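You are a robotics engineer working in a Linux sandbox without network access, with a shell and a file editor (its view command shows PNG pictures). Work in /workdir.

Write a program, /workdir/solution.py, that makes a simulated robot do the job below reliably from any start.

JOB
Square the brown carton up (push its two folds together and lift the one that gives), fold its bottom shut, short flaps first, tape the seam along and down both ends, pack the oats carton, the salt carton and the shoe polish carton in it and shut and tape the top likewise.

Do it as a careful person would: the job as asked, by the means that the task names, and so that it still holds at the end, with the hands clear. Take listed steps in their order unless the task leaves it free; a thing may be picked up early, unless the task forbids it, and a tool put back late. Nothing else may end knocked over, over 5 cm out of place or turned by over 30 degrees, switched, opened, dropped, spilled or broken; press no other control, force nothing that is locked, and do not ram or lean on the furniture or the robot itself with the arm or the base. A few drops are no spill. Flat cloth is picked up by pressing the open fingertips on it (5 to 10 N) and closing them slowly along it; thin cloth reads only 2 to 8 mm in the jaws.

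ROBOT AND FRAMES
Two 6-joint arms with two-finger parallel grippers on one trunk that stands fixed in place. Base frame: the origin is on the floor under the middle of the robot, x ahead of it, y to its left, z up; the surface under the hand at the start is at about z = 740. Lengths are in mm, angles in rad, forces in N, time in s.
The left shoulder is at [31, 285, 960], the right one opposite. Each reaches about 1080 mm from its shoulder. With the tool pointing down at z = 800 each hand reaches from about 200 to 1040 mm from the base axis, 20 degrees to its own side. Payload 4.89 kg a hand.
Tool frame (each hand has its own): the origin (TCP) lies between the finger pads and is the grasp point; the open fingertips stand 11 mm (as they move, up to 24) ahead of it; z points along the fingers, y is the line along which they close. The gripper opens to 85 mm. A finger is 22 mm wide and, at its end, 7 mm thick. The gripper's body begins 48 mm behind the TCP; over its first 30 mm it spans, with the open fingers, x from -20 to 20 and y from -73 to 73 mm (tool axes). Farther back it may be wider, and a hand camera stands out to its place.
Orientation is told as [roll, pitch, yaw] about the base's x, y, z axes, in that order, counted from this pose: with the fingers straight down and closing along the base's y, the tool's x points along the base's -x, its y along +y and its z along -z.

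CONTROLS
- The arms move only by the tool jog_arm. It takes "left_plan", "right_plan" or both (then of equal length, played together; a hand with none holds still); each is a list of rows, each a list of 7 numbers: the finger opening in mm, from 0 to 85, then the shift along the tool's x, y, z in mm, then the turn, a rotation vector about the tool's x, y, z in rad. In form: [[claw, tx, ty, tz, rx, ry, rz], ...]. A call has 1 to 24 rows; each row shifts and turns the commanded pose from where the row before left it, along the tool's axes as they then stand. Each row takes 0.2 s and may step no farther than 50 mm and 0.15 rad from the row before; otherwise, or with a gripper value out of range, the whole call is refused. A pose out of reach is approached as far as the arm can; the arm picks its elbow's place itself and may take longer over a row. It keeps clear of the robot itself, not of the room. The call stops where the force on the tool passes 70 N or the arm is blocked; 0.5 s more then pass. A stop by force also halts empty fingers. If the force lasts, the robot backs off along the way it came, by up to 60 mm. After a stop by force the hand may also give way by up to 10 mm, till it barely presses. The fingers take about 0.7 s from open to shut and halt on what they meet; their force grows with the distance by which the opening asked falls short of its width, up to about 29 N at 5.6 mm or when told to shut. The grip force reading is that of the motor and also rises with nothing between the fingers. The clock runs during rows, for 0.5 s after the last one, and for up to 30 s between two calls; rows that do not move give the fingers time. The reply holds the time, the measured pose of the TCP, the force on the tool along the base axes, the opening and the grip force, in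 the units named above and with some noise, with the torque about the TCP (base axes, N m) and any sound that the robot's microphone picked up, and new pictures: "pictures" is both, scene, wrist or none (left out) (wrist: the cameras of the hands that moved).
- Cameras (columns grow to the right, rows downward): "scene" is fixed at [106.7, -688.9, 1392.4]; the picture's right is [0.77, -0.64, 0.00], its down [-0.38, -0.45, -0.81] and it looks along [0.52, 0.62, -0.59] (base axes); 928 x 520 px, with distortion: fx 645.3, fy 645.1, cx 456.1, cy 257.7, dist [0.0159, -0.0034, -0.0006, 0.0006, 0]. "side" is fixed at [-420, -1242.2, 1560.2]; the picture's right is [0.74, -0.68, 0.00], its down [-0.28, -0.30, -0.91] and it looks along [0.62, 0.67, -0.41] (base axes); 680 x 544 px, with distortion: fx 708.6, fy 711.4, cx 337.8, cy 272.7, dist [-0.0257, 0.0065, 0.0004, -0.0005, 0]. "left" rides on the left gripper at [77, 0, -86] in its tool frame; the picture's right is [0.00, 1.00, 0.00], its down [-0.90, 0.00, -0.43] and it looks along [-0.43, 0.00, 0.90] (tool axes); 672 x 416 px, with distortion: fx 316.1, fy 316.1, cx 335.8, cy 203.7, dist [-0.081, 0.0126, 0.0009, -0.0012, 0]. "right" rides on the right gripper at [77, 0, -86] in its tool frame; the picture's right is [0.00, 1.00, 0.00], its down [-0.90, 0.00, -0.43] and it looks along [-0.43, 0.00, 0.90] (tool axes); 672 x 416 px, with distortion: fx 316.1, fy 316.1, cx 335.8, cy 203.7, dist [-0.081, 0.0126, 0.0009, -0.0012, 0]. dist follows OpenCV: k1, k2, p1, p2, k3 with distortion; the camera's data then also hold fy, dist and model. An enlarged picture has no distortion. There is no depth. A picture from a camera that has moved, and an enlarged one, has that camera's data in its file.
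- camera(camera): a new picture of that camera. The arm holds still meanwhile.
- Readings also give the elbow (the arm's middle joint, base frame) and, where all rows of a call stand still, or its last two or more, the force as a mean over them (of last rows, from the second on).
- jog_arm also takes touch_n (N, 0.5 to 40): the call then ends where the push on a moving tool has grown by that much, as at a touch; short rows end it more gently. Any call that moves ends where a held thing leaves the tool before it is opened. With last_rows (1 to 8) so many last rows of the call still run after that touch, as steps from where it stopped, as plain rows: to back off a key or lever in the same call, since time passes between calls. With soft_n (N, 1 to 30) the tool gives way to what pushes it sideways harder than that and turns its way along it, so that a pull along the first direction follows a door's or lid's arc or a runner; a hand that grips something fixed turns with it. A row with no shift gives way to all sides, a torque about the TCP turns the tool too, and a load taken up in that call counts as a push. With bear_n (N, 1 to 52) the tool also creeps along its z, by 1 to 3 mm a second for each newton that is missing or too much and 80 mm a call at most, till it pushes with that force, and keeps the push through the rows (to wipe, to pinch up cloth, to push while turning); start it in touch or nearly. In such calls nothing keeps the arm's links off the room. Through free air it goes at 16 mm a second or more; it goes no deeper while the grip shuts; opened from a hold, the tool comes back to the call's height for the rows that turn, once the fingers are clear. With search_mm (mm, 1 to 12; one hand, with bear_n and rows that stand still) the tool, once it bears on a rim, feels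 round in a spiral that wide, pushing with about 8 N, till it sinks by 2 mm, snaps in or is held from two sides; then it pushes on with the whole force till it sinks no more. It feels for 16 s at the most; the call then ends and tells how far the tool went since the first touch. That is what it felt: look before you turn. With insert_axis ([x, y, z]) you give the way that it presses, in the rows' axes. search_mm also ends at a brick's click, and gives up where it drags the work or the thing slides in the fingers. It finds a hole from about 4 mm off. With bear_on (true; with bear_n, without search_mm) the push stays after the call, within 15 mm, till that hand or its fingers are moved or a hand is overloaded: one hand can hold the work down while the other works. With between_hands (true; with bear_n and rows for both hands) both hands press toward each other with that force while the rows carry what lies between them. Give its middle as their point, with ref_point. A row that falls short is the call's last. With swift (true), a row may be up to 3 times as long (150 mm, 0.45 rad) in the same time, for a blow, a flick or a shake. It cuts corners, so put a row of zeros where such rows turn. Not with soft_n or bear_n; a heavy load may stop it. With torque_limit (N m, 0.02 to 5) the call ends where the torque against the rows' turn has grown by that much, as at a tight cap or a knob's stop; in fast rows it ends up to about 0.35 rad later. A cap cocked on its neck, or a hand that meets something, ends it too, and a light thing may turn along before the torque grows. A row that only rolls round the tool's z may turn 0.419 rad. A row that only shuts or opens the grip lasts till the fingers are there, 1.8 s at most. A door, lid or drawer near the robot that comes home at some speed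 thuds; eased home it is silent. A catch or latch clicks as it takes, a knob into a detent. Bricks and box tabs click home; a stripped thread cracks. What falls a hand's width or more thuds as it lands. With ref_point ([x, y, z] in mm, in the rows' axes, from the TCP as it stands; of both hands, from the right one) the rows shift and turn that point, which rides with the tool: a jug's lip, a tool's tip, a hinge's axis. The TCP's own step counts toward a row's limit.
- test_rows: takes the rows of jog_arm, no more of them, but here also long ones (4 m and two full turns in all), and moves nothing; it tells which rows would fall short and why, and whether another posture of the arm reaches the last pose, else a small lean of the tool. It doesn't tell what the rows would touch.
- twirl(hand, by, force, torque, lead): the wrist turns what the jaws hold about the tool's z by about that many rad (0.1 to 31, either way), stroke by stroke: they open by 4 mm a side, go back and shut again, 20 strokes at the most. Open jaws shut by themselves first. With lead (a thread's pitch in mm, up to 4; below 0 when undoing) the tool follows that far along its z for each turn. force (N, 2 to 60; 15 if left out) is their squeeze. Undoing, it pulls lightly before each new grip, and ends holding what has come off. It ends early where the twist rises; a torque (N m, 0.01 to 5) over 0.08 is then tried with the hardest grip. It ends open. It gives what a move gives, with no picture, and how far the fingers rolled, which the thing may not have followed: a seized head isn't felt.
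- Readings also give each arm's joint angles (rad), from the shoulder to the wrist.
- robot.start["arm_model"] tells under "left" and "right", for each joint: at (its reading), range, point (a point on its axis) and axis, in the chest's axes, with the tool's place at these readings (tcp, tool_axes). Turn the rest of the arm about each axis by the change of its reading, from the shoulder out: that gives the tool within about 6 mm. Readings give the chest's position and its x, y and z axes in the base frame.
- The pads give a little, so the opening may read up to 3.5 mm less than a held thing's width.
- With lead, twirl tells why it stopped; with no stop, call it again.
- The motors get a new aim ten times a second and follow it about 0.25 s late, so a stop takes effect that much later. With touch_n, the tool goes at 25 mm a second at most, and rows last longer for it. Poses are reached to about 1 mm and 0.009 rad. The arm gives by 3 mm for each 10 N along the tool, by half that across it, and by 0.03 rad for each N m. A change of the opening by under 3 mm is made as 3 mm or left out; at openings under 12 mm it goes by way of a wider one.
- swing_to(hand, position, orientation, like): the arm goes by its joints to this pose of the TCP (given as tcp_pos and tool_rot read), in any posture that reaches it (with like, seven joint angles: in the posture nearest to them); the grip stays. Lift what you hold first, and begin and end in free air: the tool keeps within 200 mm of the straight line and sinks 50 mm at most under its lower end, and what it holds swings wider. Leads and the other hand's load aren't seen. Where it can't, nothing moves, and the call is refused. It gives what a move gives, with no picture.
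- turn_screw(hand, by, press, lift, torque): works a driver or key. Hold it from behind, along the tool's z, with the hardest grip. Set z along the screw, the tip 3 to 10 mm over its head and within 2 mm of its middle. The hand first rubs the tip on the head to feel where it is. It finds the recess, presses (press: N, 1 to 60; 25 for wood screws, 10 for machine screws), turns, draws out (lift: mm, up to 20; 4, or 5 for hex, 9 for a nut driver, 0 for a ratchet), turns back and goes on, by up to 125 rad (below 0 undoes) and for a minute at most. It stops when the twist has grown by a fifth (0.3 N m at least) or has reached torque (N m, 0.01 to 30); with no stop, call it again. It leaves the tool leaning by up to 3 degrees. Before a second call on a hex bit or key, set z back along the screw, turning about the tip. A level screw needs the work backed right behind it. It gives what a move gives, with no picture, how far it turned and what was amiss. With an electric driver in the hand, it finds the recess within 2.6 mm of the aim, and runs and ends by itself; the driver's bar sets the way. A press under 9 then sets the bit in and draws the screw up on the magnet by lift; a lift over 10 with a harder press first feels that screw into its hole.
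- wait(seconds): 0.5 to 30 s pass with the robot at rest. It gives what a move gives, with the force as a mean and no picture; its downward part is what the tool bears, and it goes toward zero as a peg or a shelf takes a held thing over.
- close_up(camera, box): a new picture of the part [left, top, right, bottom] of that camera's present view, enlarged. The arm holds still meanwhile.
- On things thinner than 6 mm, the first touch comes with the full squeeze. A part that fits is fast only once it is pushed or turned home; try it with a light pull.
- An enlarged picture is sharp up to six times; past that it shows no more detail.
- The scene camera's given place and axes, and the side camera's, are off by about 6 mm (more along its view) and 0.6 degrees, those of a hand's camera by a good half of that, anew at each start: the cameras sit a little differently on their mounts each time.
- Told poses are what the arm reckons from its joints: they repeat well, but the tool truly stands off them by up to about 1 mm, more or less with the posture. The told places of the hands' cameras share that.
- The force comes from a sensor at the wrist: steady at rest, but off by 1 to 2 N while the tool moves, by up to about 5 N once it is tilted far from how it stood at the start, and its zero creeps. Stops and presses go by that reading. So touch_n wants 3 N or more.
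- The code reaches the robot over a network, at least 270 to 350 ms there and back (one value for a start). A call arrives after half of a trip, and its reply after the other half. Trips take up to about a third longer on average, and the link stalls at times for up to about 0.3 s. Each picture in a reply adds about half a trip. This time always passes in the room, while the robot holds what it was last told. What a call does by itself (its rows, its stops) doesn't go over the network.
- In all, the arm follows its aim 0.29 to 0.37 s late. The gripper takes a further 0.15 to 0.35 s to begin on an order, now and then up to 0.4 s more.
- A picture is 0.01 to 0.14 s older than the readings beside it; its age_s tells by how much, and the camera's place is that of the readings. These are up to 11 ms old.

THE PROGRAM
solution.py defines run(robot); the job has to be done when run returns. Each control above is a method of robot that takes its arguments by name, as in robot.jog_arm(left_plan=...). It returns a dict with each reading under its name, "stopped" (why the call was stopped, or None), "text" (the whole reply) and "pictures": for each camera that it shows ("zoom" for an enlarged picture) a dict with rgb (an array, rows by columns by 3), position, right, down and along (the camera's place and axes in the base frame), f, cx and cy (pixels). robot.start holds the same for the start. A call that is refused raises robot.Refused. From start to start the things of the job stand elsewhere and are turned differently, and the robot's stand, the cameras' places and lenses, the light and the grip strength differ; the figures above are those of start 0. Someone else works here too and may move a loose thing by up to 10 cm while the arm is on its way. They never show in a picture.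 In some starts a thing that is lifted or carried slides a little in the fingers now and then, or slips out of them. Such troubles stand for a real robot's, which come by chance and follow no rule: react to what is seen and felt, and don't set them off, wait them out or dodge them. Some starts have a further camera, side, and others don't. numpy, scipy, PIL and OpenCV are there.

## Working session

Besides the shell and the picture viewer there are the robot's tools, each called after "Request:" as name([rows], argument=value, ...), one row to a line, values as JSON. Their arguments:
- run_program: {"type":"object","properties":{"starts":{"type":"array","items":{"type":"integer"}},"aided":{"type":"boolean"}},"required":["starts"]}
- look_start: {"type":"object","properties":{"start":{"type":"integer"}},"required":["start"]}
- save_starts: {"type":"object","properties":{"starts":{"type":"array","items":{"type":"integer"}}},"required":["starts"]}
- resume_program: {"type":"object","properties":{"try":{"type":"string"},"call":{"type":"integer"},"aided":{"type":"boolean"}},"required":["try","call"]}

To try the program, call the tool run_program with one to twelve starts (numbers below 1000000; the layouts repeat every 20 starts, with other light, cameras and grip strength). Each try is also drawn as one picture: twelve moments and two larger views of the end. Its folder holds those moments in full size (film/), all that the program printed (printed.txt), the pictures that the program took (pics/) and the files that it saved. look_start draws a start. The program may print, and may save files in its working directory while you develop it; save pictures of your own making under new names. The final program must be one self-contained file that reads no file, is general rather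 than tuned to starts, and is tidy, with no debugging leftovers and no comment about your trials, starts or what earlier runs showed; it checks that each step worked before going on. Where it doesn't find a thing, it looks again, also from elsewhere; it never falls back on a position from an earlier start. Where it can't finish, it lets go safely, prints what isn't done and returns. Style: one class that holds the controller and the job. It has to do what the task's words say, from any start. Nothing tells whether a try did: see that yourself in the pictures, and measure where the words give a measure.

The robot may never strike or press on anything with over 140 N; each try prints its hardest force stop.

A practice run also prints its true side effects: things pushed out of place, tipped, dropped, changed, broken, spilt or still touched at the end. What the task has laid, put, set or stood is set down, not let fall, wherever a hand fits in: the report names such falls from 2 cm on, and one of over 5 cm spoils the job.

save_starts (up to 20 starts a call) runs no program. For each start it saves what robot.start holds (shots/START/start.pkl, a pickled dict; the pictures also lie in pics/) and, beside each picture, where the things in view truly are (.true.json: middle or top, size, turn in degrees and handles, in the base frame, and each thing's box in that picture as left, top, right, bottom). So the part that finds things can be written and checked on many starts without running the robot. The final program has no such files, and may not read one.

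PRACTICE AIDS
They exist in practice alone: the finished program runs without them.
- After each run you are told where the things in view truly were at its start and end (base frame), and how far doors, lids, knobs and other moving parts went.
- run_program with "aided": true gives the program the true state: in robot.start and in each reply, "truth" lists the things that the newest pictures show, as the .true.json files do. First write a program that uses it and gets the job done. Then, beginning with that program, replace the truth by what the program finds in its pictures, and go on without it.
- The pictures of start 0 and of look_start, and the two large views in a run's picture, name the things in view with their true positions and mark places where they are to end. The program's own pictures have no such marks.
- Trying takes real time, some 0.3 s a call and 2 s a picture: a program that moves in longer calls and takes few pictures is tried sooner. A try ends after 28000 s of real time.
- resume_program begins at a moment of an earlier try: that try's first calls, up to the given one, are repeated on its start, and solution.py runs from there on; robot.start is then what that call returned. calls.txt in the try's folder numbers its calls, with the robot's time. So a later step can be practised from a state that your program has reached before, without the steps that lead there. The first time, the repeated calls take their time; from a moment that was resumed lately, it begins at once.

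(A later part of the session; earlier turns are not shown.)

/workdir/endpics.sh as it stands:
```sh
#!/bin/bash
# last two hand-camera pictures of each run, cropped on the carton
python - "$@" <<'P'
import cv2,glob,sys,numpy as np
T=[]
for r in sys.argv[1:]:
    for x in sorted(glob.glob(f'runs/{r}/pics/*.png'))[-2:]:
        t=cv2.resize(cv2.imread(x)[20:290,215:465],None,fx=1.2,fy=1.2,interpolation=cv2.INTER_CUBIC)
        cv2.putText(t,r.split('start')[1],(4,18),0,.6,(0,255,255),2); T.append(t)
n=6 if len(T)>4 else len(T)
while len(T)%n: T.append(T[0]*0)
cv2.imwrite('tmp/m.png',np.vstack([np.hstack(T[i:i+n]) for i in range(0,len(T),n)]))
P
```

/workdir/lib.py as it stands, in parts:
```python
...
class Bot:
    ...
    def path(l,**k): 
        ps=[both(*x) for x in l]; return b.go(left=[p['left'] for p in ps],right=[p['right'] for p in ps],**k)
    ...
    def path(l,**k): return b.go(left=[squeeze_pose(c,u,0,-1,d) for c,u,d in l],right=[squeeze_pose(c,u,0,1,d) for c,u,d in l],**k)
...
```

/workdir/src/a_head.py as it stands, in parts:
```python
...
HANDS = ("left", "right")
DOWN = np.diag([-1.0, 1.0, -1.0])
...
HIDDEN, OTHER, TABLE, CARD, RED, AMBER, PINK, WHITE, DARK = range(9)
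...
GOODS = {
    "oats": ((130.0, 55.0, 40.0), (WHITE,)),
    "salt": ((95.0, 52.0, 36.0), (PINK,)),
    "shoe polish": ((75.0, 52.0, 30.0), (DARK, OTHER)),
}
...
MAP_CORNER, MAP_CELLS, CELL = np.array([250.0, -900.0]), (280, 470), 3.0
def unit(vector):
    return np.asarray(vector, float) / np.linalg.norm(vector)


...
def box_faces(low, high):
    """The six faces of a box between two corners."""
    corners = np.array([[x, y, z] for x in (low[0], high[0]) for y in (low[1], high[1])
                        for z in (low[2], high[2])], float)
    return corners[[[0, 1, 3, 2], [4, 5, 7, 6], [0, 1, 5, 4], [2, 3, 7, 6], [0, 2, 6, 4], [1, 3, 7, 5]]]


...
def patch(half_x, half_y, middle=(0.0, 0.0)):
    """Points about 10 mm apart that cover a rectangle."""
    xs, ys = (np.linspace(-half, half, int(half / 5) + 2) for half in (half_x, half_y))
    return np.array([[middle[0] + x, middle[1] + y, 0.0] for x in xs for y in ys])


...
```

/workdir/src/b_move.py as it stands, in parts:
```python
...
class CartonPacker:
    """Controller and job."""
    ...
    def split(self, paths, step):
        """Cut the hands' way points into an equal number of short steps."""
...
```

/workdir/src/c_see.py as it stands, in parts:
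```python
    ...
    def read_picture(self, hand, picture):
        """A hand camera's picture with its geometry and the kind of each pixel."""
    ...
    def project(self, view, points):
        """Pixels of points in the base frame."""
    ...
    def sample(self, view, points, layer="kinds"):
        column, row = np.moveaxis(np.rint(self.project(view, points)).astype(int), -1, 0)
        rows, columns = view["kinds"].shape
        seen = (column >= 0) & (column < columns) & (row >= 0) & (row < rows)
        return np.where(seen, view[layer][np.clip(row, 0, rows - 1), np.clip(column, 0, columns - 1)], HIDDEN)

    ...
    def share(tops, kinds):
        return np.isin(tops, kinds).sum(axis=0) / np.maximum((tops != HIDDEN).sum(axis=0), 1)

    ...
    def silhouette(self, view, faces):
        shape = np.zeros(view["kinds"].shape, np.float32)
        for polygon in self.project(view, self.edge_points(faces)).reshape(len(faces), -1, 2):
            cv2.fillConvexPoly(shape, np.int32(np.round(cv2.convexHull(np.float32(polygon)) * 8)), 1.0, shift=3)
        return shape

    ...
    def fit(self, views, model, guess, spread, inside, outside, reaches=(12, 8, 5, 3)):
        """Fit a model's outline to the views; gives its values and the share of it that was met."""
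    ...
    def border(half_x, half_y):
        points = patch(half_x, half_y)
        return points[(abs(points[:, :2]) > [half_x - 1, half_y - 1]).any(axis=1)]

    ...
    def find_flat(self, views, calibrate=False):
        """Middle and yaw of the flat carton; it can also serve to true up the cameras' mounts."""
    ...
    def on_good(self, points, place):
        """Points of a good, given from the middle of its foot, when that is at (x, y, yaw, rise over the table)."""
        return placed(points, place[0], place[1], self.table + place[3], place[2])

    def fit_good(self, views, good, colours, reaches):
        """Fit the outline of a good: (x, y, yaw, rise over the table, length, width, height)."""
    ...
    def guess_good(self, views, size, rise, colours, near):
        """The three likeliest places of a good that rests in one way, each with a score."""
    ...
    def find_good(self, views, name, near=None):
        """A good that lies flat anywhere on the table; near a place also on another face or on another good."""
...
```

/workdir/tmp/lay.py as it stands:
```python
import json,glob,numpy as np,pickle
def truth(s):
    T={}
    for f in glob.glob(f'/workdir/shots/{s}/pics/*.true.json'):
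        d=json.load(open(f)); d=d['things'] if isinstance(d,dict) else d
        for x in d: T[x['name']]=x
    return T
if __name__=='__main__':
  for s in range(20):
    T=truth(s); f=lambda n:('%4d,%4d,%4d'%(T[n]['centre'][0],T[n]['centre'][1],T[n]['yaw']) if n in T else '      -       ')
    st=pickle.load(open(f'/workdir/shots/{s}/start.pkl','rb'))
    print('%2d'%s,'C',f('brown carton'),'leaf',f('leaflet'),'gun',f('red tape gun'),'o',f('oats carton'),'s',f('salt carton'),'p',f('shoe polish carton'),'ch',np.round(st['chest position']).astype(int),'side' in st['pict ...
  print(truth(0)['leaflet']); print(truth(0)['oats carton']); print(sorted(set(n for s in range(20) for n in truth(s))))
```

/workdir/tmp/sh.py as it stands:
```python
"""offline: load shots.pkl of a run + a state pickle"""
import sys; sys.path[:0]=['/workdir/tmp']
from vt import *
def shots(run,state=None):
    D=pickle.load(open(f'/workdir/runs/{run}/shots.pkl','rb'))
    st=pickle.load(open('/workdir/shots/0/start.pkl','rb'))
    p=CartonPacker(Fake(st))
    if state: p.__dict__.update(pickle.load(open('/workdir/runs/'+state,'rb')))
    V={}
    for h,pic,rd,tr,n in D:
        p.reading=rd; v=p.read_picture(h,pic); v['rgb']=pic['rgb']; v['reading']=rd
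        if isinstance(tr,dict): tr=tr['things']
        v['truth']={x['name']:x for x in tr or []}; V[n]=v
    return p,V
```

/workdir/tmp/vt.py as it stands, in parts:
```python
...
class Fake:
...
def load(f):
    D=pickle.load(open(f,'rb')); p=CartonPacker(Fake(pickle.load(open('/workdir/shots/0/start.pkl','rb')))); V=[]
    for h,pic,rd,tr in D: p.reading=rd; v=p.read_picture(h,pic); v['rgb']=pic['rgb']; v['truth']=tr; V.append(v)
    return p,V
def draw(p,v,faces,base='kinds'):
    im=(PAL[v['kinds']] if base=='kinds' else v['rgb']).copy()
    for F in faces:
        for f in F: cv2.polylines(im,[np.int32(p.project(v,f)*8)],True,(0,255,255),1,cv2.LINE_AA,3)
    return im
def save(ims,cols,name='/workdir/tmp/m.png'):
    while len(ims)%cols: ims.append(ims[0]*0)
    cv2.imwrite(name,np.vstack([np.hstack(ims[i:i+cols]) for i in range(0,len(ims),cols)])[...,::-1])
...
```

```bash
cd /workdir; cp solution.py bak/solution_081.py; cp -r src bak/src_081; ./endpics.sh 081_start16{0,1,2,3,4,5,6,7,8,9}; ls runs/081_start168 | head; sed -n '1,3p;60,63p' runs/081_start168/calls.txt | cut -c1-220; ls runs/081_start168/pics | head -5; for r in runs/081_start16*; do echo $r $(grep -c 'left the tool' $r/calls.txt); done
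```

```text
calls.txt
film
film.png
pics
printed.txt
solution.py
1 3.9 s jog_arm
2 4.2 s camera
3 4.7 s camera
60 169.0 s jog_arm
61 172.8 s jog_arm
62 173.1 s camera
63 173.6 s camera
000_left.json
000_left.png
000_right.json
000_right.png
000_scene.json
runs/081_start160 0
runs/081_start161 0
runs/081_start162 0
runs/081_start163 0
runs/081_start164 0
runs/081_start165 0
runs/081_start166 0
runs/081_start167 0
runs/081_start168 0
runs/081_start169 0
```

View /workdir/tmp/m.png

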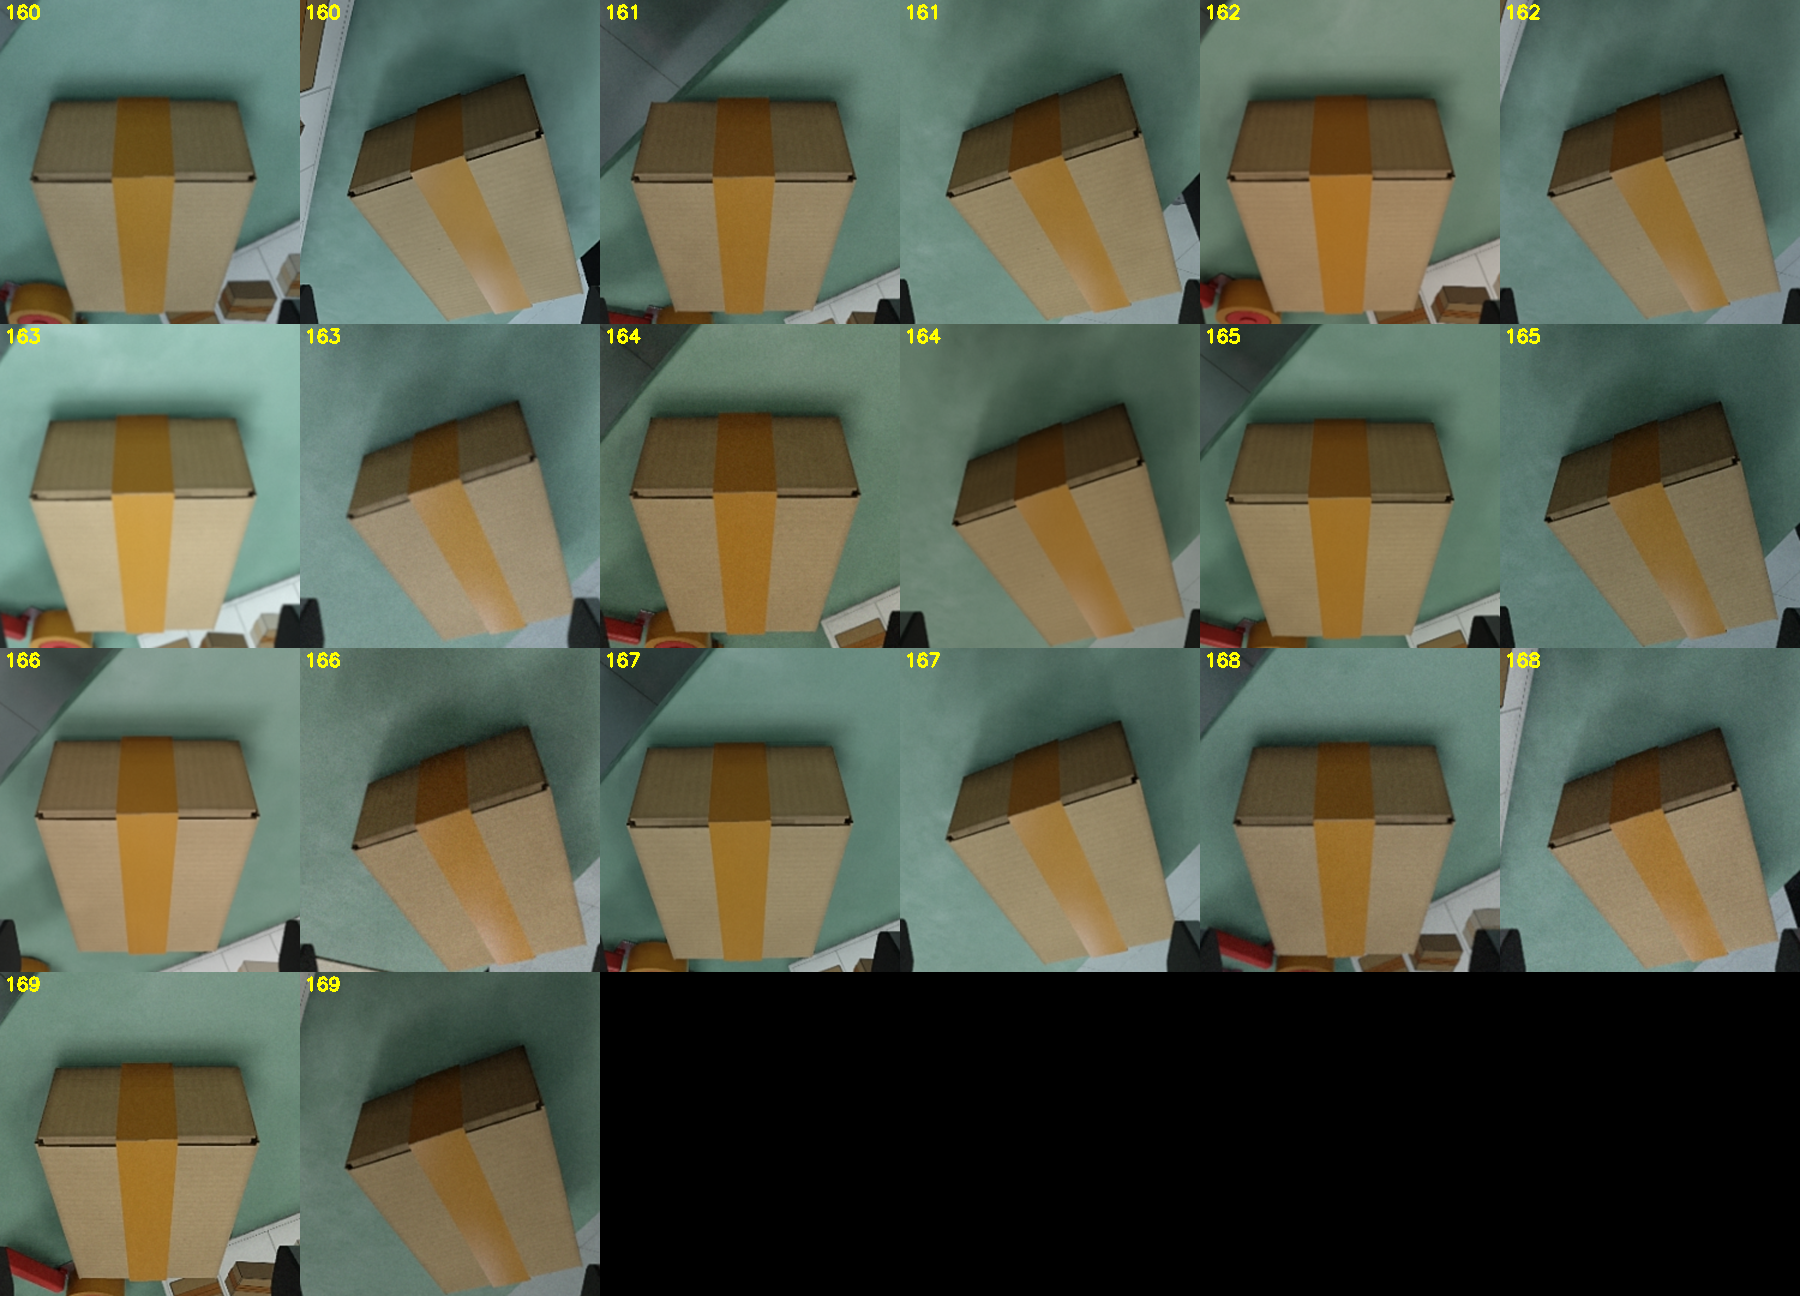

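```bash
cd /workdir; cat > sheet.sh <<'E'
#!/bin/bash
# sheet.sh RUN [from to [width]] : contact sheet of the program's pictures
python - "$@" <<'P'
import cv2,glob,sys,numpy as np,os
a=sys.argv[1:]; F=[f for f in sorted(glob.glob(f'runs/{a[0]}/pics/*.png')) if not os.path.basename(f).startswith('000')]
if len(a)>2: F=[f for f in F if int(a[1])<=int(os.path.basename(f)[:3])<=int(a[2])]
w=int(a[3]) if len(a)>3 else 168; n=1680//w; T=[]
for f in F:
    t=cv2.resize(cv2.imread(f),(w,w*416//672),interpolation=cv2.INTER_AREA); cv2.putText(t,os.path.basename(f)[:5],(2,12),0,.4,(0,255,255),1); T.append(t)
while len(T)%n: T.append(T[0]*0)
cv2.imwrite('tmp/m.png',np.vstack([np.hstack(T[i:i+n]) for i in range(0,len(T),n)]))
P
E
chmod +x sheet.sh; for r in runs/081_start16*; do echo ${r: -3} $(awk '{printf "%s", substr($4,1,1)}' $r/calls.txt | sed -E 's/(jw)+/p/g' | python -c "
import sys,re
s=sys.stdin.read(); print(s.count('c'),'pics')"); done; ./sheet.sh 081_start168
```

```text
160 66 pics
161 64 pics
162 77 pics
163 64 pics
164 65 pics
165 62 pics
166 63 pics
167 68 pics
168 67 pics
169 62 pics
```

View /workdir/tmp/m.png

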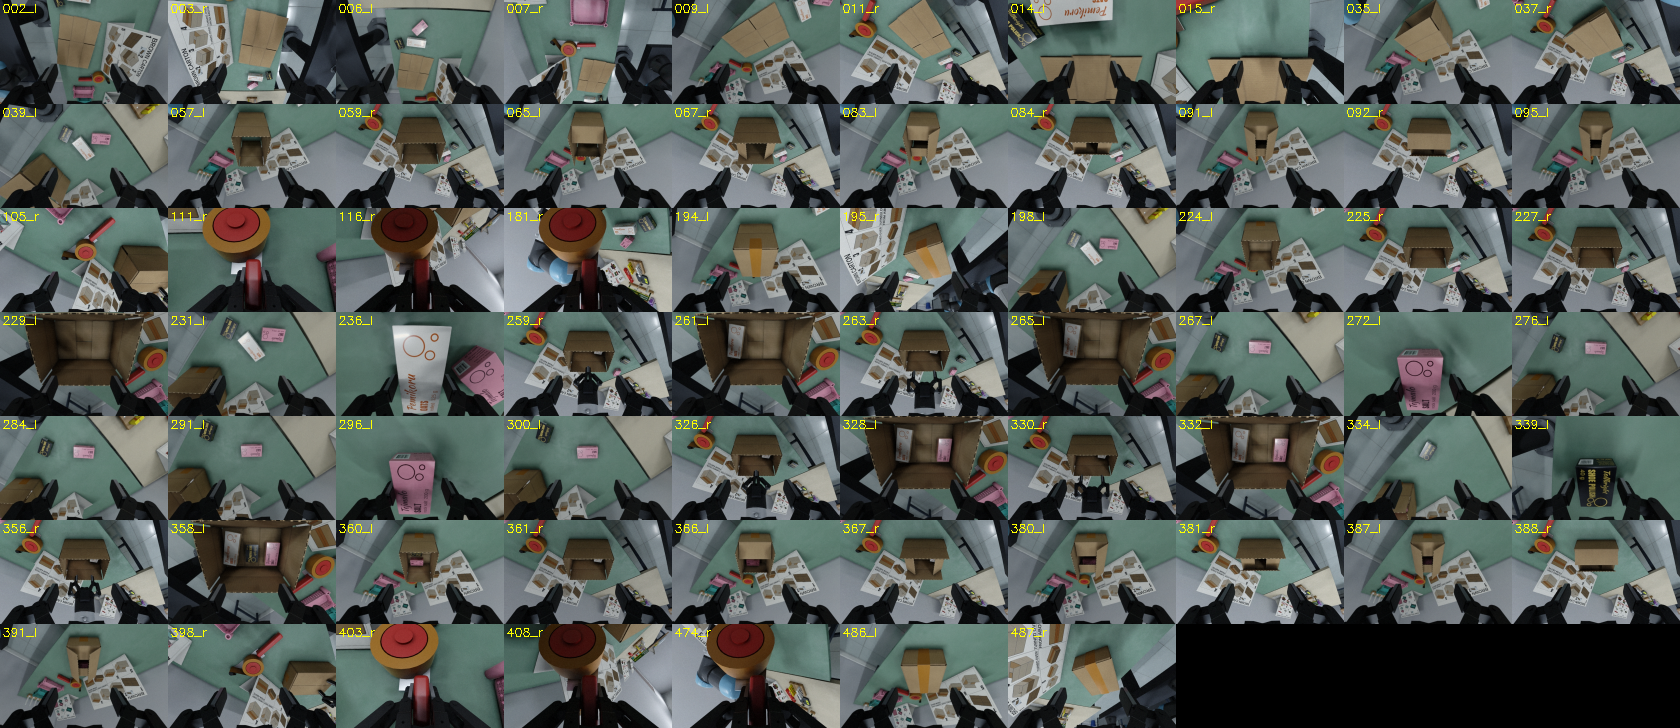

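```bash
cd /workdir; ./sheet.sh 081_start168 267 300 420; cat runs/081_start168/pics/272_left.json | head -c 600; echo; awk '$1>=228 && $1<=285 {printf "%s:%s%s ", $1,$2,substr($4,1,1)}' runs/081_start168/calls.txt
```

```text
{"position": [554.2, 169.6, 854.6], "right": [-0.6702, 0.7423, 0.0026], "down": [0.6706, 0.604, 0.4308], "along": [0.3181, 0.2905, -0.9024], "f": 316.1, "cx": 335.8, "cy": 203.7, "fy": 316.1, "dist": [-0.081, 0.0126, 0.0009, -0.0012, 0], "model": "radial", "age_s": 0.11}
228:604.9j 229:605.3c 230:606.7j 231:608.7j 232:613.5j 233:613.8c 234:621.5j 235:627.3j 236:629.2j 237:630.4j 238:632.2j 239:636.8j 240:637.1c 241:644.2j 242:650.0j 243:655.8j 244:661.6j 245:662.8j 246:666.5j 247:666.9c 248:674.9j 249:680.6j 250:683.4j 251:683.7c 252:685.1j 253:686.9j 254:691.7j 255:692.0c 256:699.9j 257:705.7j 258:708.5j 259:710.3j 260:712.2j 261:714.0j 262:715.9j 263:717.7j 264:719.3j 265:725.1j 266:727.6j 267:733.8j 268:739.8j 269:745.6j 270:748.6j 271:750.2j 272:752.0j 273:753.9j 274:759.7j 275:761.3j 276:763.1j 277:766.1j 278:768.3j 279:768.6c 280:771.5j 281:771.8c 282:774.2j 283:774.5c 284:777.4j 285:777.8c 
```

View /workdir/tmp/m.png

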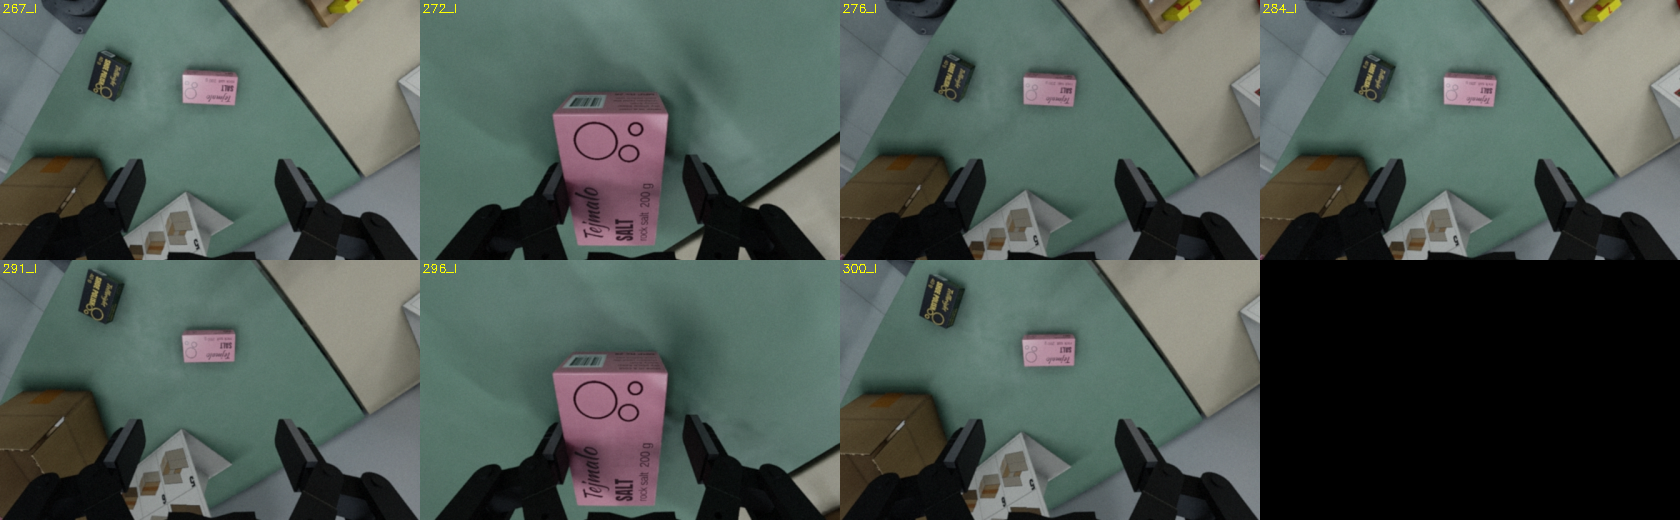

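```bash
cd /workdir/tmp; cat > pv.py <<'E'
"""views from the saved pictures of any run"""
import sys; sys.path[:0]=['/workdir/tmp']
from vt import *
import json,os
def pics(run):
    p=CartonPacker(Fake(pickle.load(open('/workdir/shots/0/start.pkl','rb')))); p.reading=dict(p.reading); V={}
    for f in sorted(glob.glob(f'/workdir/runs/{run}/pics/*.png')):
        n,h=os.path.basename(f)[:-4].split('_')
        if n=='000': continue
        d=json.load(open(f[:-3]+'json')); d['rgb']=cv2.imread(f)[...,::-1].copy()
        dn,al=np.array(d['down']),np.array(d['along']); x=unit(-.9*dn-.43*al); z=unit(-.43*dn+.9*al); A=np.column_stack([x,np.cross(z,x),z])
        p.reading.update({h+'_tcp_pos':d['position']-A@[77,0,-86],h+'_tool_rot':Rotation.from_matrix(A@DOWN).as_euler('xyz'),h+'_finger_gap':85. if d['position'][2]>950 else 71.})
        v=p.read_picture(h,d); v['rgb']=d['rgb']; V[int(n)]=v
    return p,V
if __name__=='__main__':
    p,V=pics('081_start168'); S=[V[k] for k in sorted(V)[:6]]
    print('raw flat',p.find_flat(S),[p.find_good(S,n)[:3] for n in GOODS])
    print('cal flat',p.find_flat(S,True),p.mount,[p.find_good(S,n)[:3] for n in GOODS]); p.headroom=np.ones(MAP_CELLS)
    g=p.find_good(S,'salt')
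    for k in (231,267,276): g=p.find_good([V[k]],'salt',g); print(k,g)
    print(p.fit_good([V[272]],g,GOODS['salt'][1],(30,18,10,5)))
    m=dict(p.mount); p.mount={h:np.zeros(6) for h in HANDS}
    g=p.find_good([V[276]],'salt',g); print('uncal',g,p.fit_good([V[272]],g,GOODS['salt'][1],(30,18,10,5)))
E
python pv.py
```

```text
raw flat [ 560.4 -206.8 -101.8] [array([595.2, 108.4, 171.7]), array([620.2, 210.3,  40. ]), array([473.9,  99.4, 101. ])]
cal flat [ 561.9 -206.1 -101.9] {'left': array([-0.8,  1. ,  3. ,  0.2, -0.3, -0.1]), 'right': array([ 1.2, -1.7,  5.6, -0. , -0.1, -0.1])} [array([596.9, 111.3, 172.2]), array([622.6, 214.5,  40.1]), array([473.3, 100.3, 103. ])]
231 [619.3 214.   44.    0.   95.   52.   36. ]
267 [611.8 221.7  42.2   0.   95.   36.   52. ]
276 [611.3 222.3  42.    0.   95.   36.   52. ]
(array([610.7, 222.5,  43.8,   0. ,  95. ,  36. ,  52. ]), np.float64(0.56))
uncal [609.9 220.1  42.    0.   95.   36.   52. ] (array([613.3, 221. ,  42.5,   0. ,  95. ,  36. ,  52. ]), np.float64(0.6))
```

```bash
cd /workdir/tmp; cat > pv2.py <<'E'
from pv import *
p,V=pics('081_start168'); S=[V[k] for k in sorted(V)[:6]]; p.find_flat(S,True); p.headroom=np.ones(MAP_CELLS)
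g=p.find_good(S,'salt'); ims=[]
for size in ((95,52,36),(95,36,52)):
    sc,b=max(p.guess_good([V[267]],size,0.,(PINK,),g),key=lambda x:x[0]); print(size,sc,b,p.fit_good([V[267]],b,(PINK,),(3,))[1])
    F=p.on_good(box_faces(b[4:]*[-.5,-.5,0],b[4:]*[.5,.5,1]),b)
    ims.append(cv2.resize(draw(p,V[267],[F])[95:185,275:395],None,fx=4,fy=4,interpolation=cv2.INTER_NEAREST))
ims.append(cv2.resize(V[267]['rgb'][95:185,275:395],None,fx=4,fy=4,interpolation=cv2.INTER_CUBIC)); save(ims,3)
v=V[267]
for r in range(108,128,2): print(r,[round(float(v[k][r,335]),2) for k in('red','blue','light')],v['kinds'][r,335],end='; ')
E
python pv2.py
```

```text
(95, 52, 36) 1.4095588235294119 [618.1 215.8  41.5   0.   95.   52.   36. ] 0.6078431372549019
(95, 36, 52) 1.587222222222222 [611.8 221.7  42.2   0.   95.   36.   52. ] 0.8431372549019608
108 [-0.02, -0.0, -0.39] 2; 110 [-0.02, -0.01, -0.49] 2; 112 [0.2, 0.04, -0.51] 1; 114 [0.44, 0.14, -0.38] 6; 116 [0.53, 0.18, -0.34] 6; 118 [0.55, 0.19, -0.28] 6; 120 [0.54, 0.2, -0.14] 6; 122 [0.49, 0.19, 0.15] 6; 124 [0.48, 0.19, 0.21] 6; 126 [0.49, 0.2, 0.15] 6; 
```

View /workdir/tmp/m.png

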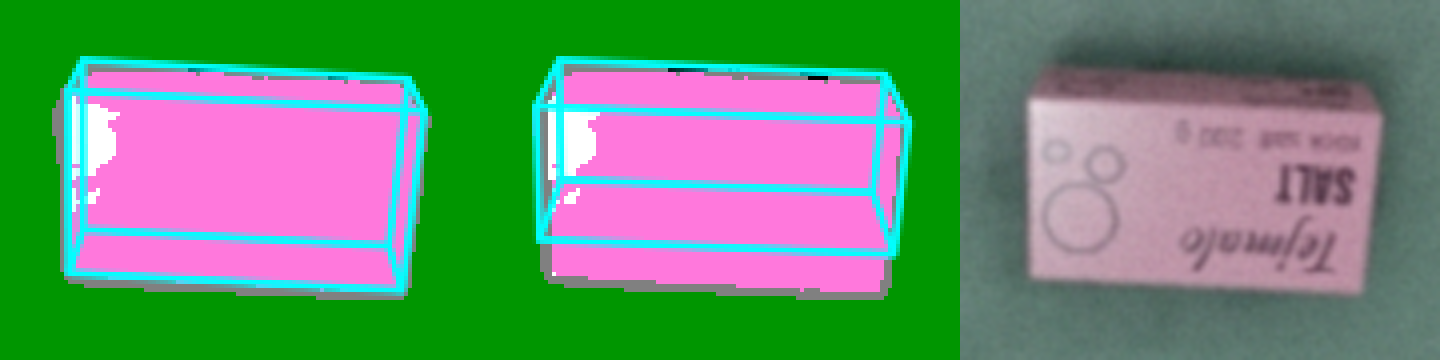

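```bash
cd /workdir/tmp; cat > gs.py <<'E'
"""collect per-rest candidates for all saved single looks at goods"""
from sh import *
import re
out=[]
runs=[r.split('/')[-2] for r in sorted(glob.glob('/workdir/runs/0[678]*/shots.pkl'))][int(sys.argv[1])::2]
for run in runs:
    st=sorted(glob.glob(f'/workdir/runs/{run}/state*.pkl'),key=lambda f:int(re.findall(r'\d+',f)[-1]))
    if not st: continue
    try: p,V=shots(run,st[0].split('runs/')[1])
    except Exception as e: continue
    if not hasattr(p,'headroom'): continue
    for n,v in V.items():
        if not 300<v['place'][2]-740<450: continue
        for name,((L,W,H),col) in GOODS.items():
            t=v['truth'].get(name+' carton')
            if not t: continue
            c=np.array(t['centre'],float); off=np.linalg.norm(p.project(v,c)-[336,147])
            if off>(40 if v['place'][2]<1100 else 120) or min(abs(c[2]-740-np.array([L,W,H])/2))>2: continue
            C=[]
            for k,(size,rise) in enumerate((((L,W,H),0.),((L,W,H),35.),((L,H,W),0.),((W,H,L),0.))):
                for sc,g in p.guess_good([v],size,rise,col,c):
                    F=p.on_good(box_faces(g[4:]*[-.5,-.5,0],g[4:]*[.5,.5,1]),g); sh=np.uint8(p.silhouette(v,F)>0)
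                    d=cv2.distanceTransform(1-sh,cv2.DIST_L2,3); ring=v['kinds'][(d>3)&(d<7)]; ring=ring[ring!=HIDDEN]; ins=v['kinds'][sh>0]
                    C.append((k,sc,np.linalg.norm(g[:2]-c[:2]),abs(740+rise+size[2]/2-c[2])<2.1,np.isin(ring,col).mean() if len(ring) else 1,(ring==TABLE).mean() if len(ring) else 0,(ins==TABLE).mean() if len(ins) else 1))
            out.append((run,n,name,v['place'][2]<1100,np.array(C,float)))
pickle.dump(out,open('gs%s.pkl'%sys.argv[1],'wb')); print(len(out))
E
export OMP_NUM_THREADS=1 OPENBLAS_NUM_THREADS=1; timeout 570 python gs.py 0 & timeout 570 python gs.py 1; wait
```

```text
186
```

```bash
cd /workdir/tmp; ls gs?.pkl; cat > gs2.py <<'E'
import pickle,glob,numpy as np
D=sum([pickle.load(open(f,'rb')) for f in glob.glob('gs?.pkl')],[]); D=[d for d in D if d[3]]
print(len(D),'looks; not flat:',sum(not d[4][0,3] for d in D))
def ev(doubt,w,wt=0,show=False):
    bad=[];low=[]
    for run,n,name,near,C in D:
        s=C[:,1]-np.array(doubt)[C[:,0].astype(int)]-w*C[:,4]+wt*(C[:,5]-1); b=C[np.argmax(s)]; low.append(s.max())
        if not b[3] or b[2]>8: bad.append('%s/%d %s k%d d%.0f %.2f'%(run[:3]+run[-3:],n,name[:4],b[0],b[2],s.max()))
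    print(doubt,w,wt,len(bad),'low',np.sort(low)[:5].round(2),bad if show else '')
ev((0,.15,.1,.1),0,0,True)
for w,wt in((.5,0),(1,0),(2,0),(0,.5),(0,1)): ev((0,.15,.1,.1),w,wt)
for d in(.15,.2,.25): ev((0,d+.05,d,d),0); ev((0,d+.05,d,d),1)
ev((0,.15,.1,.1),1,0,True)
E
python gs2.py
```

```text
gs1.pkl
22 looks; not flat: 16
(0, 0.15, 0.1, 0.1) 0 0 17 low [0. 0. 0. 0. 0.] ['073123/250 shoe k1 d228 0.69', '079144/369 oats k3 d251 0.92', '079144/370 salt k0 d50 0.00', '079146/368 oats k3 d180 0.86', '079146/369 salt k0 d63 0.00', '079148/372 oats k0 d201 0.86', '079148/373 salt k0 d36 0.00', '080150/400 oats k3 d209 0.92', '080150/401 salt k0 d38 0.00', '080152/386 oats k3 d182 0.92', '080152/387 salt k0 d44 0.00', '080154/382 oats k3 d203 0.88', '080154/383 salt k0 d40 0.00', '080156/441 oats k3 d232 0.98', '080156/442 salt k0 d25 0.00', '080158/392 oats k3 d221 0.92', '080158/393 salt k0 d39 0.00']
(0, 0.15, 0.1, 0.1) 0.5 0 17 low [0. 0. 0. 0. 0.] 
(0, 0.15, 0.1, 0.1) 1 0 17 low [0. 0. 0. 0. 0.] 
(0, 0.15, 0.1, 0.1) 2 0 17 low [0. 0. 0. 0. 0.] 
(0, 0.15, 0.1, 0.1) 0 0.5 17 low [-0.22 -0.1  -0.1  -0.1  -0.1 ] 
(0, 0.15, 0.1, 0.1) 0 1 17 low [-0.44 -0.1  -0.1  -0.1  -0.1 ] 
(0, 0.2, 0.15, 0.15) 0 0 17 low [0. 0. 0. 0. 0.] 
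(0, 0.2, 0.15, 0.15) 1 0 17 low [0. 0. 0. 0. 0.] 
(0, 0.25, 0.2, 0.2) 0 0 17 low [0. 0. 0. 0. 0.] 
(0, 0.25, 0.2, 0.2) 1 0 17 low [0. 0. 0. 0. 0.] 
(0, 0.3, 0.25, 0.25) 0 0 17 low [0. 0. 0. 0. 0.] 
(0, 0.3, 0.25, 0.25) 1 0 17 low [0. 0. 0. 0. 0.] 
(0, 0.15, 0.1, 0.1) 1 0 17 low [0. 0. 0. 0. 0.] ['073123/250 shoe k1 d228 0.38', '079144/369 oats k3 d251 0.79', '079144/370 salt k0 d50 0.00', '079146/368 oats k3 d180 0.86', '079146/369 salt k0 d63 0.00', '079148/372 oats k3 d129 0.60', '079148/373 salt k0 d36 0.00', '080150/400 oats k3 d209 0.77', '080150/401 salt k0 d38 0.00', '080152/386 oats k3 d182 0.80', '080152/387 salt k0 d44 0.00', '080154/382 oats k3 d203 0.82', '080154/383 salt k0 d40 0.00', '080156/441 oats k3 d232 0.91', '080156/442 salt k0 d25 0.00', '080158/392 oats k3 d221 0.78', '080158/393 salt k0 d39 0.00']
```

```bash
cd /workdir/tmp; sed -i 's/D=\[d for d in D if d\[3\]\]/D=[d for d in D if not d[3] and ((d[4][:,3]>0)\&(d[4][:,2]<15)).any()]/' gs2.py; python gs2.py
```

```text
147 looks; not flat: 12
(0, 0.15, 0.1, 0.1) 0 0 15 low [0.91 0.98 1.04 1.04 1.14] ['067139/330 salt k0 d23 1.04', '079140/30 salt k1 d4 1.58', '079140/235 salt k1 d4 1.64', '079144/138 salt k0 d36 1.04', '079146/30 salt k2 d12 1.46', '079146/147 salt k2 d12 1.43', '080150/158 salt k1 d13 1.45', '080150/221 salt k1 d8 1.43', '080154/30 salt k1 d13 1.44', '080154/152 salt k1 d13 1.49', '080156/37 salt k1 d11 1.47', '080156/172 salt k0 d8 0.98', '080156/174 salt k1 d11 1.46', '080158/37 salt k1 d13 1.48', '080158/162 salt k1 d14 1.47']
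(0, 0.15, 0.1, 0.1) 0.5 0 13 low [0.91 0.95 0.98 0.99 1.02] 
(0, 0.15, 0.1, 0.1) 1 0 14 low [0.9  0.91 0.92 0.95 0.98] 
(0, 0.15, 0.1, 0.1) 2 0 14 low [0.73 0.77 0.85 0.87 0.91] 
(0, 0.15, 0.1, 0.1) 0 0.5 15 low [0.66 0.72 0.79 0.96 0.98] 
(0, 0.15, 0.1, 0.1) 0 1 15 low [0.4  0.45 0.61 0.82 0.87] 
(0, 0.2, 0.15, 0.15) 0 0 10 low [0.91 0.98 1.04 1.04 1.14] 
(0, 0.2, 0.15, 0.15) 1 0 9 low [0.89 0.91 0.92 0.95 0.98] 
(0, 0.25, 0.2, 0.2) 0 0 8 low [0.91 0.98 1.04 1.04 1.14] 
(0, 0.25, 0.2, 0.2) 1 0 7 low [0.89 0.91 0.92 0.95 0.98] 
(0, 0.3, 0.25, 0.25) 0 0 12 low [0.91 0.98 1.04 1.04 1.14] 
(0, 0.3, 0.25, 0.25) 1 0 11 low [0.89 0.91 0.92 0.95 0.98] 
(0, 0.15, 0.1, 0.1) 1 0 14 low [0.9  0.91 0.92 0.95 0.98] ['067139/330 salt k0 d23 0.95', '067139/362 shoe k3 d16 0.90', '079140/30 salt k1 d4 1.58', '079140/235 salt k1 d4 1.64', '079144/138 salt k0 d12 0.92', '080150/158 salt k1 d13 1.45', '080150/221 salt k1 d8 1.43', '080154/30 salt k1 d13 1.44', '080154/152 salt k1 d13 1.49', '080156/37 salt k1 d11 1.47', '080156/172 salt k0 d8 0.98', '080156/174 salt k1 d11 1.46', '080158/37 salt k1 d13 1.48', '080158/162 salt k1 d14 1.47']
```

```bash
cd /workdir/tmp; cat > gc.py <<'E'
"""cache single looks at goods with the coarse guesses for each rest"""
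from sh import *
import re
out=[]
runs=[r.split('/')[-2] for r in sorted(glob.glob('/workdir/runs/0[678]*/shots.pkl'))][int(sys.argv[1])::2]
for run in runs:
    st=sorted(glob.glob(f'/workdir/runs/{run}/state*.pkl'),key=lambda f:int(re.findall(r'\d+',f)[-1]))
    if not st: continue
    try: p,V=shots(run,st[0].split('runs/')[1])
    except Exception as e: continue
    if not hasattr(p,'headroom'): continue
    for n,v in V.items():
        if not 355<v['place'][2]-740<385: continue
        for name,((L,W,H),col) in GOODS.items():
            t=v['truth'].get(name+' carton')
            if not t: continue
            c=np.array(t['centre'],float); off=np.linalg.norm(p.project(v,c)-[336,147])
            if off>60 or min(abs(c[2]-740-np.array([L,W,H])/2))>1: continue
            G=[]; p.fit_good=lambda views,good,*a:(G.append(good),(good,0.))[1]
            for size,rise in (((L,W,H),0.),((L,W,H),35.),((L,H,W),0.),((W,H,L),0.)): list(p.guess_good([v],size,rise,col,c))
            out.append((run,n,name,{k:v[k] for k in('hand','place','axes','focal','centre','lens','kinds')},p.mount,p.table,c,G))
pickle.dump(out,open('gc%s.pkl'%sys.argv[1],'wb')); print(len(out))
E
mv gc.py gcache.py; export OMP_NUM_THREADS=1 OPENBLAS_NUM_THREADS=1; timeout 570 python gcache.py 0 & timeout 570 python gcache.py 1; wait; python - <<'E'
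import json,glob
f=glob.glob('/workdir/shots/0/pics/*scene*.true.json')[0]; T=json.load(open(f)); T=T['things'] if isinstance(T,dict) else T
print([(t['name'],t['size']) for t in T if t['name'] in('salt carton','oats carton','shoe polish carton')])
E
```

```text
57
100
[('oats carton', [130.0, 55.0, 40.0]), ('salt carton', [95.0, 52.0, 36.0]), ('shoe polish carton', [75.0, 52.0, 30.0])]
```

```bash
cd /workdir/tmp; cat > gv.py <<'E'
from vt import *
D=sum([pickle.load(open(f,'rb')) for f in sorted(glob.glob('gc?.pkl'))],[])
p=CartonPacker(Fake(pickle.load(open('/workdir/shots/0/start.pkl','rb'))))
def cands(d,grow,neutral):
    run,n,name,v,p.mount,p.table,c,G=d; col=GOODS[name][1]; C=[]
    for i,good in enumerate(G):
        size=good[4:]; faces=box_faces(size*[-.5,-.5,0]-[grow,grow,0],size*[.5,.5,1]+[grow,grow,0])
        outside=[k for k in(TABLE,CARD,PINK,WHITE,DARK) if k not in col]; inside=[k for k in range(OTHER,DARK+1) if k not in outside]
        if neutral and name=='salt': inside=[k for k in inside if k!=OTHER]
        pl,met=p.fit([v],lambda pl:p.on_good(faces,np.r_[pl,good[3]]),good[:3],[10.]*3,inside,outside,(8,5,3)); g=np.r_[pl,good[3:]]
        half=size/2; top,around=(p.sample(v,p.on_good(x,g)) for x in(patch(*half[:2]-4)+size[2]*Z,p.border(*half[:2]+10)+half[2]*Z))
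        cl=p.share(top,col); sc=(met+.5*(around==TABLE).mean()+min(cl,.4))*(cl>.25)
        C.append((i//3,sc,np.linalg.norm(g[:2]-c[:2]),abs(740+g[3]+size[2]/2-c[2])<1.1,met))
    return np.array(C,float)
for grow,neutral in eval(sys.argv[1]):
    A=[cands(d,grow,neutral) for d in D]; o=''
    for name in GOODS:
        R=[]
        for d,C in zip(D,A):
            if d[2]!=name: continue
            s=C[:,1]-np.array((0,.15,.1,.1))[C[:,0].astype(int)]; ok=(C[:,3]>0)&(C[:,2]<8)
            if ok.any(): R.append((s[ok].max()-s[~ok].max(),C[ok][np.argmax(s[ok]),4],C[ok][np.argmax(s[ok]),2]))
            else: R.append((-1,0,9))
        R=np.array(R); o+=' | %s n%d bad %d close %d met %.2f err %.1f'%(name[:4],len(R),(R[:,0]<0).sum(),(R[:,0]<.1).sum(),np.median(R[:,1]),np.median(R[:,2]))
    print(grow,neutral,o,flush=True)
E
export OMP_NUM_THREADS=1 OPENBLAS_NUM_THREADS=1; timeout 570 python gv.py '[(0,0),(0,1),(1,1)]' & timeout 570 python gv.py '[(1,0),(1.7,0),(2.4,0)]'; wait
```

```text
1 0  | oats n37 bad 1 close 1 met 0.98 err 1.1 | salt n43 bad 10 close 10 met 0.91 err 1.5 | shoe n77 bad 11 close 15 met 0.46 err 4.1
0 0  | oats n37 bad 0 close 1 met 0.98 err 1.4 | salt n43 bad 10 close 14 met 0.73 err 2.8 | shoe n77 bad 8 close 10 met 0.60 err 2.2
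0 1  | oats n37 bad 0 close 1 met 0.98 err 1.4 | salt n43 bad 10 close 11 met 0.63 err 2.0 | shoe n77 bad 8 close 10 met 0.60 err 2.2
1.7 0  | oats n37 bad 0 close 2 met 0.86 err 1.3 | salt n43 bad 10 close 10 met 0.94 err 1.2 | shoe n77 bad 17 close 28 met 0.41 err 5.2
1 1  | oats n37 bad 1 close 1 met 0.98 err 1.1 | salt n43 bad 11 close 11 met 0.61 err 1.6 | shoe n77 bad 11 close 15 met 0.46 err 4.1
2.4 0  | oats n37 bad 1 close 1 met 0.69 err 2.4 | salt n43 bad 10 close 11 met 0.86 err 1.2 | shoe n77 bad 28 close 40 met 0.38 err 6.2
```

```bash
cd /workdir/tmp; sed -i "s/            else: R.append((-1,0,9))/            else: R.append((-1,0,9))\n            if R[-1][0]<0.05 and len(sys.argv)>2 and name[:4]==sys.argv[2]: print(d[0],d[1],d[6],R[-1][0].__round__(2),C[np.argmax(s)].round(2))/" gv.py; export OMP_NUM_THREADS=1 OPENBLAS_NUM_THREADS=1; (timeout 570 python gv.py '[(1.5,0)]' salt > a.txt) & timeout 570 python gv.py '[(-0.7,0)]' shoe; wait; cat a.txt
```

```text
060_start120 178 [421.  36. 755.] -1 [ 0.   1.1 15.6  1.   0.3]
060_start120 295 [419.  40. 755.] 0.01 [0.  1.  3.6 1.  0.3]
066_start135 267 [637. -38. 755.] -0.86 [  0.    0.9 179.4   1.    0.3]
078_start127 306 [532. 116. 777.] -1 [0.  1.2 9.  0.  0.3]
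078_start127 312 [532. 116. 777.] -0.04 [ 0.   1.1 22.8  0.   0.2]
078_start127 320 [532. 116. 777.] -1.12 [0.  1.  7.5 0.  0.2]
078_start127 322 [532. 116. 777.] -1 [ 1.   1.3 13.6  0.   0.4]
073_start123 258 [675.  76. 755.] -1 [  1.    0.9 234.6   0.    0.2]
-0.7 0  | oats n37 bad 1 close 3 met 0.85 err 2.1 | salt n43 bad 25 close 39 met 0.60 err 3.7 | shoe n77 bad 7 close 10 met 0.68 err 1.5
066_start135 267 [640. -61. 788.] -0.59 [1.  1.5 1.6 0.  0.7]
066_start135 333 [ 696. -309.  765.] -1 [  0.    0.  145.6   0.    0.1]
078_start127 239 [532. 261. 787.] -1 [ 3.   1.2 11.7  1.   0.5]
078_start127 241 [532. 261. 787.] -1 [0.  1.  5.3 0.  0.2]
078_start127 247 [532. 261. 787.] -1 [ 3.   1.2 12.3  1.   0.5]
078_start127 249 [532. 261. 787.] -1 [0.  0.9 4.8 0.  0.2]
080_start155 273 [ 671. -340.  765.] -1 [0.  1.1 4.4 0.  0.7]
080_start154 241 [ 658. -315.  765.] -1 [0.  1.2 5.4 0.  0.8]
080_start154 245 [ 658. -315.  765.] -1 [0.  1.1 5.5 0.  0.7]
080_start154 271 [ 658. -315.  765.] -1 [0.  1.2 5.6 0.  0.8]
1.5 0  | oats n37 bad 0 close 1 met 0.93 err 1.1 | salt n43 bad 10 close 10 met 0.94 err 1.3 | shoe n77 bad 14 close 23 met 0.42 err 4.7
```

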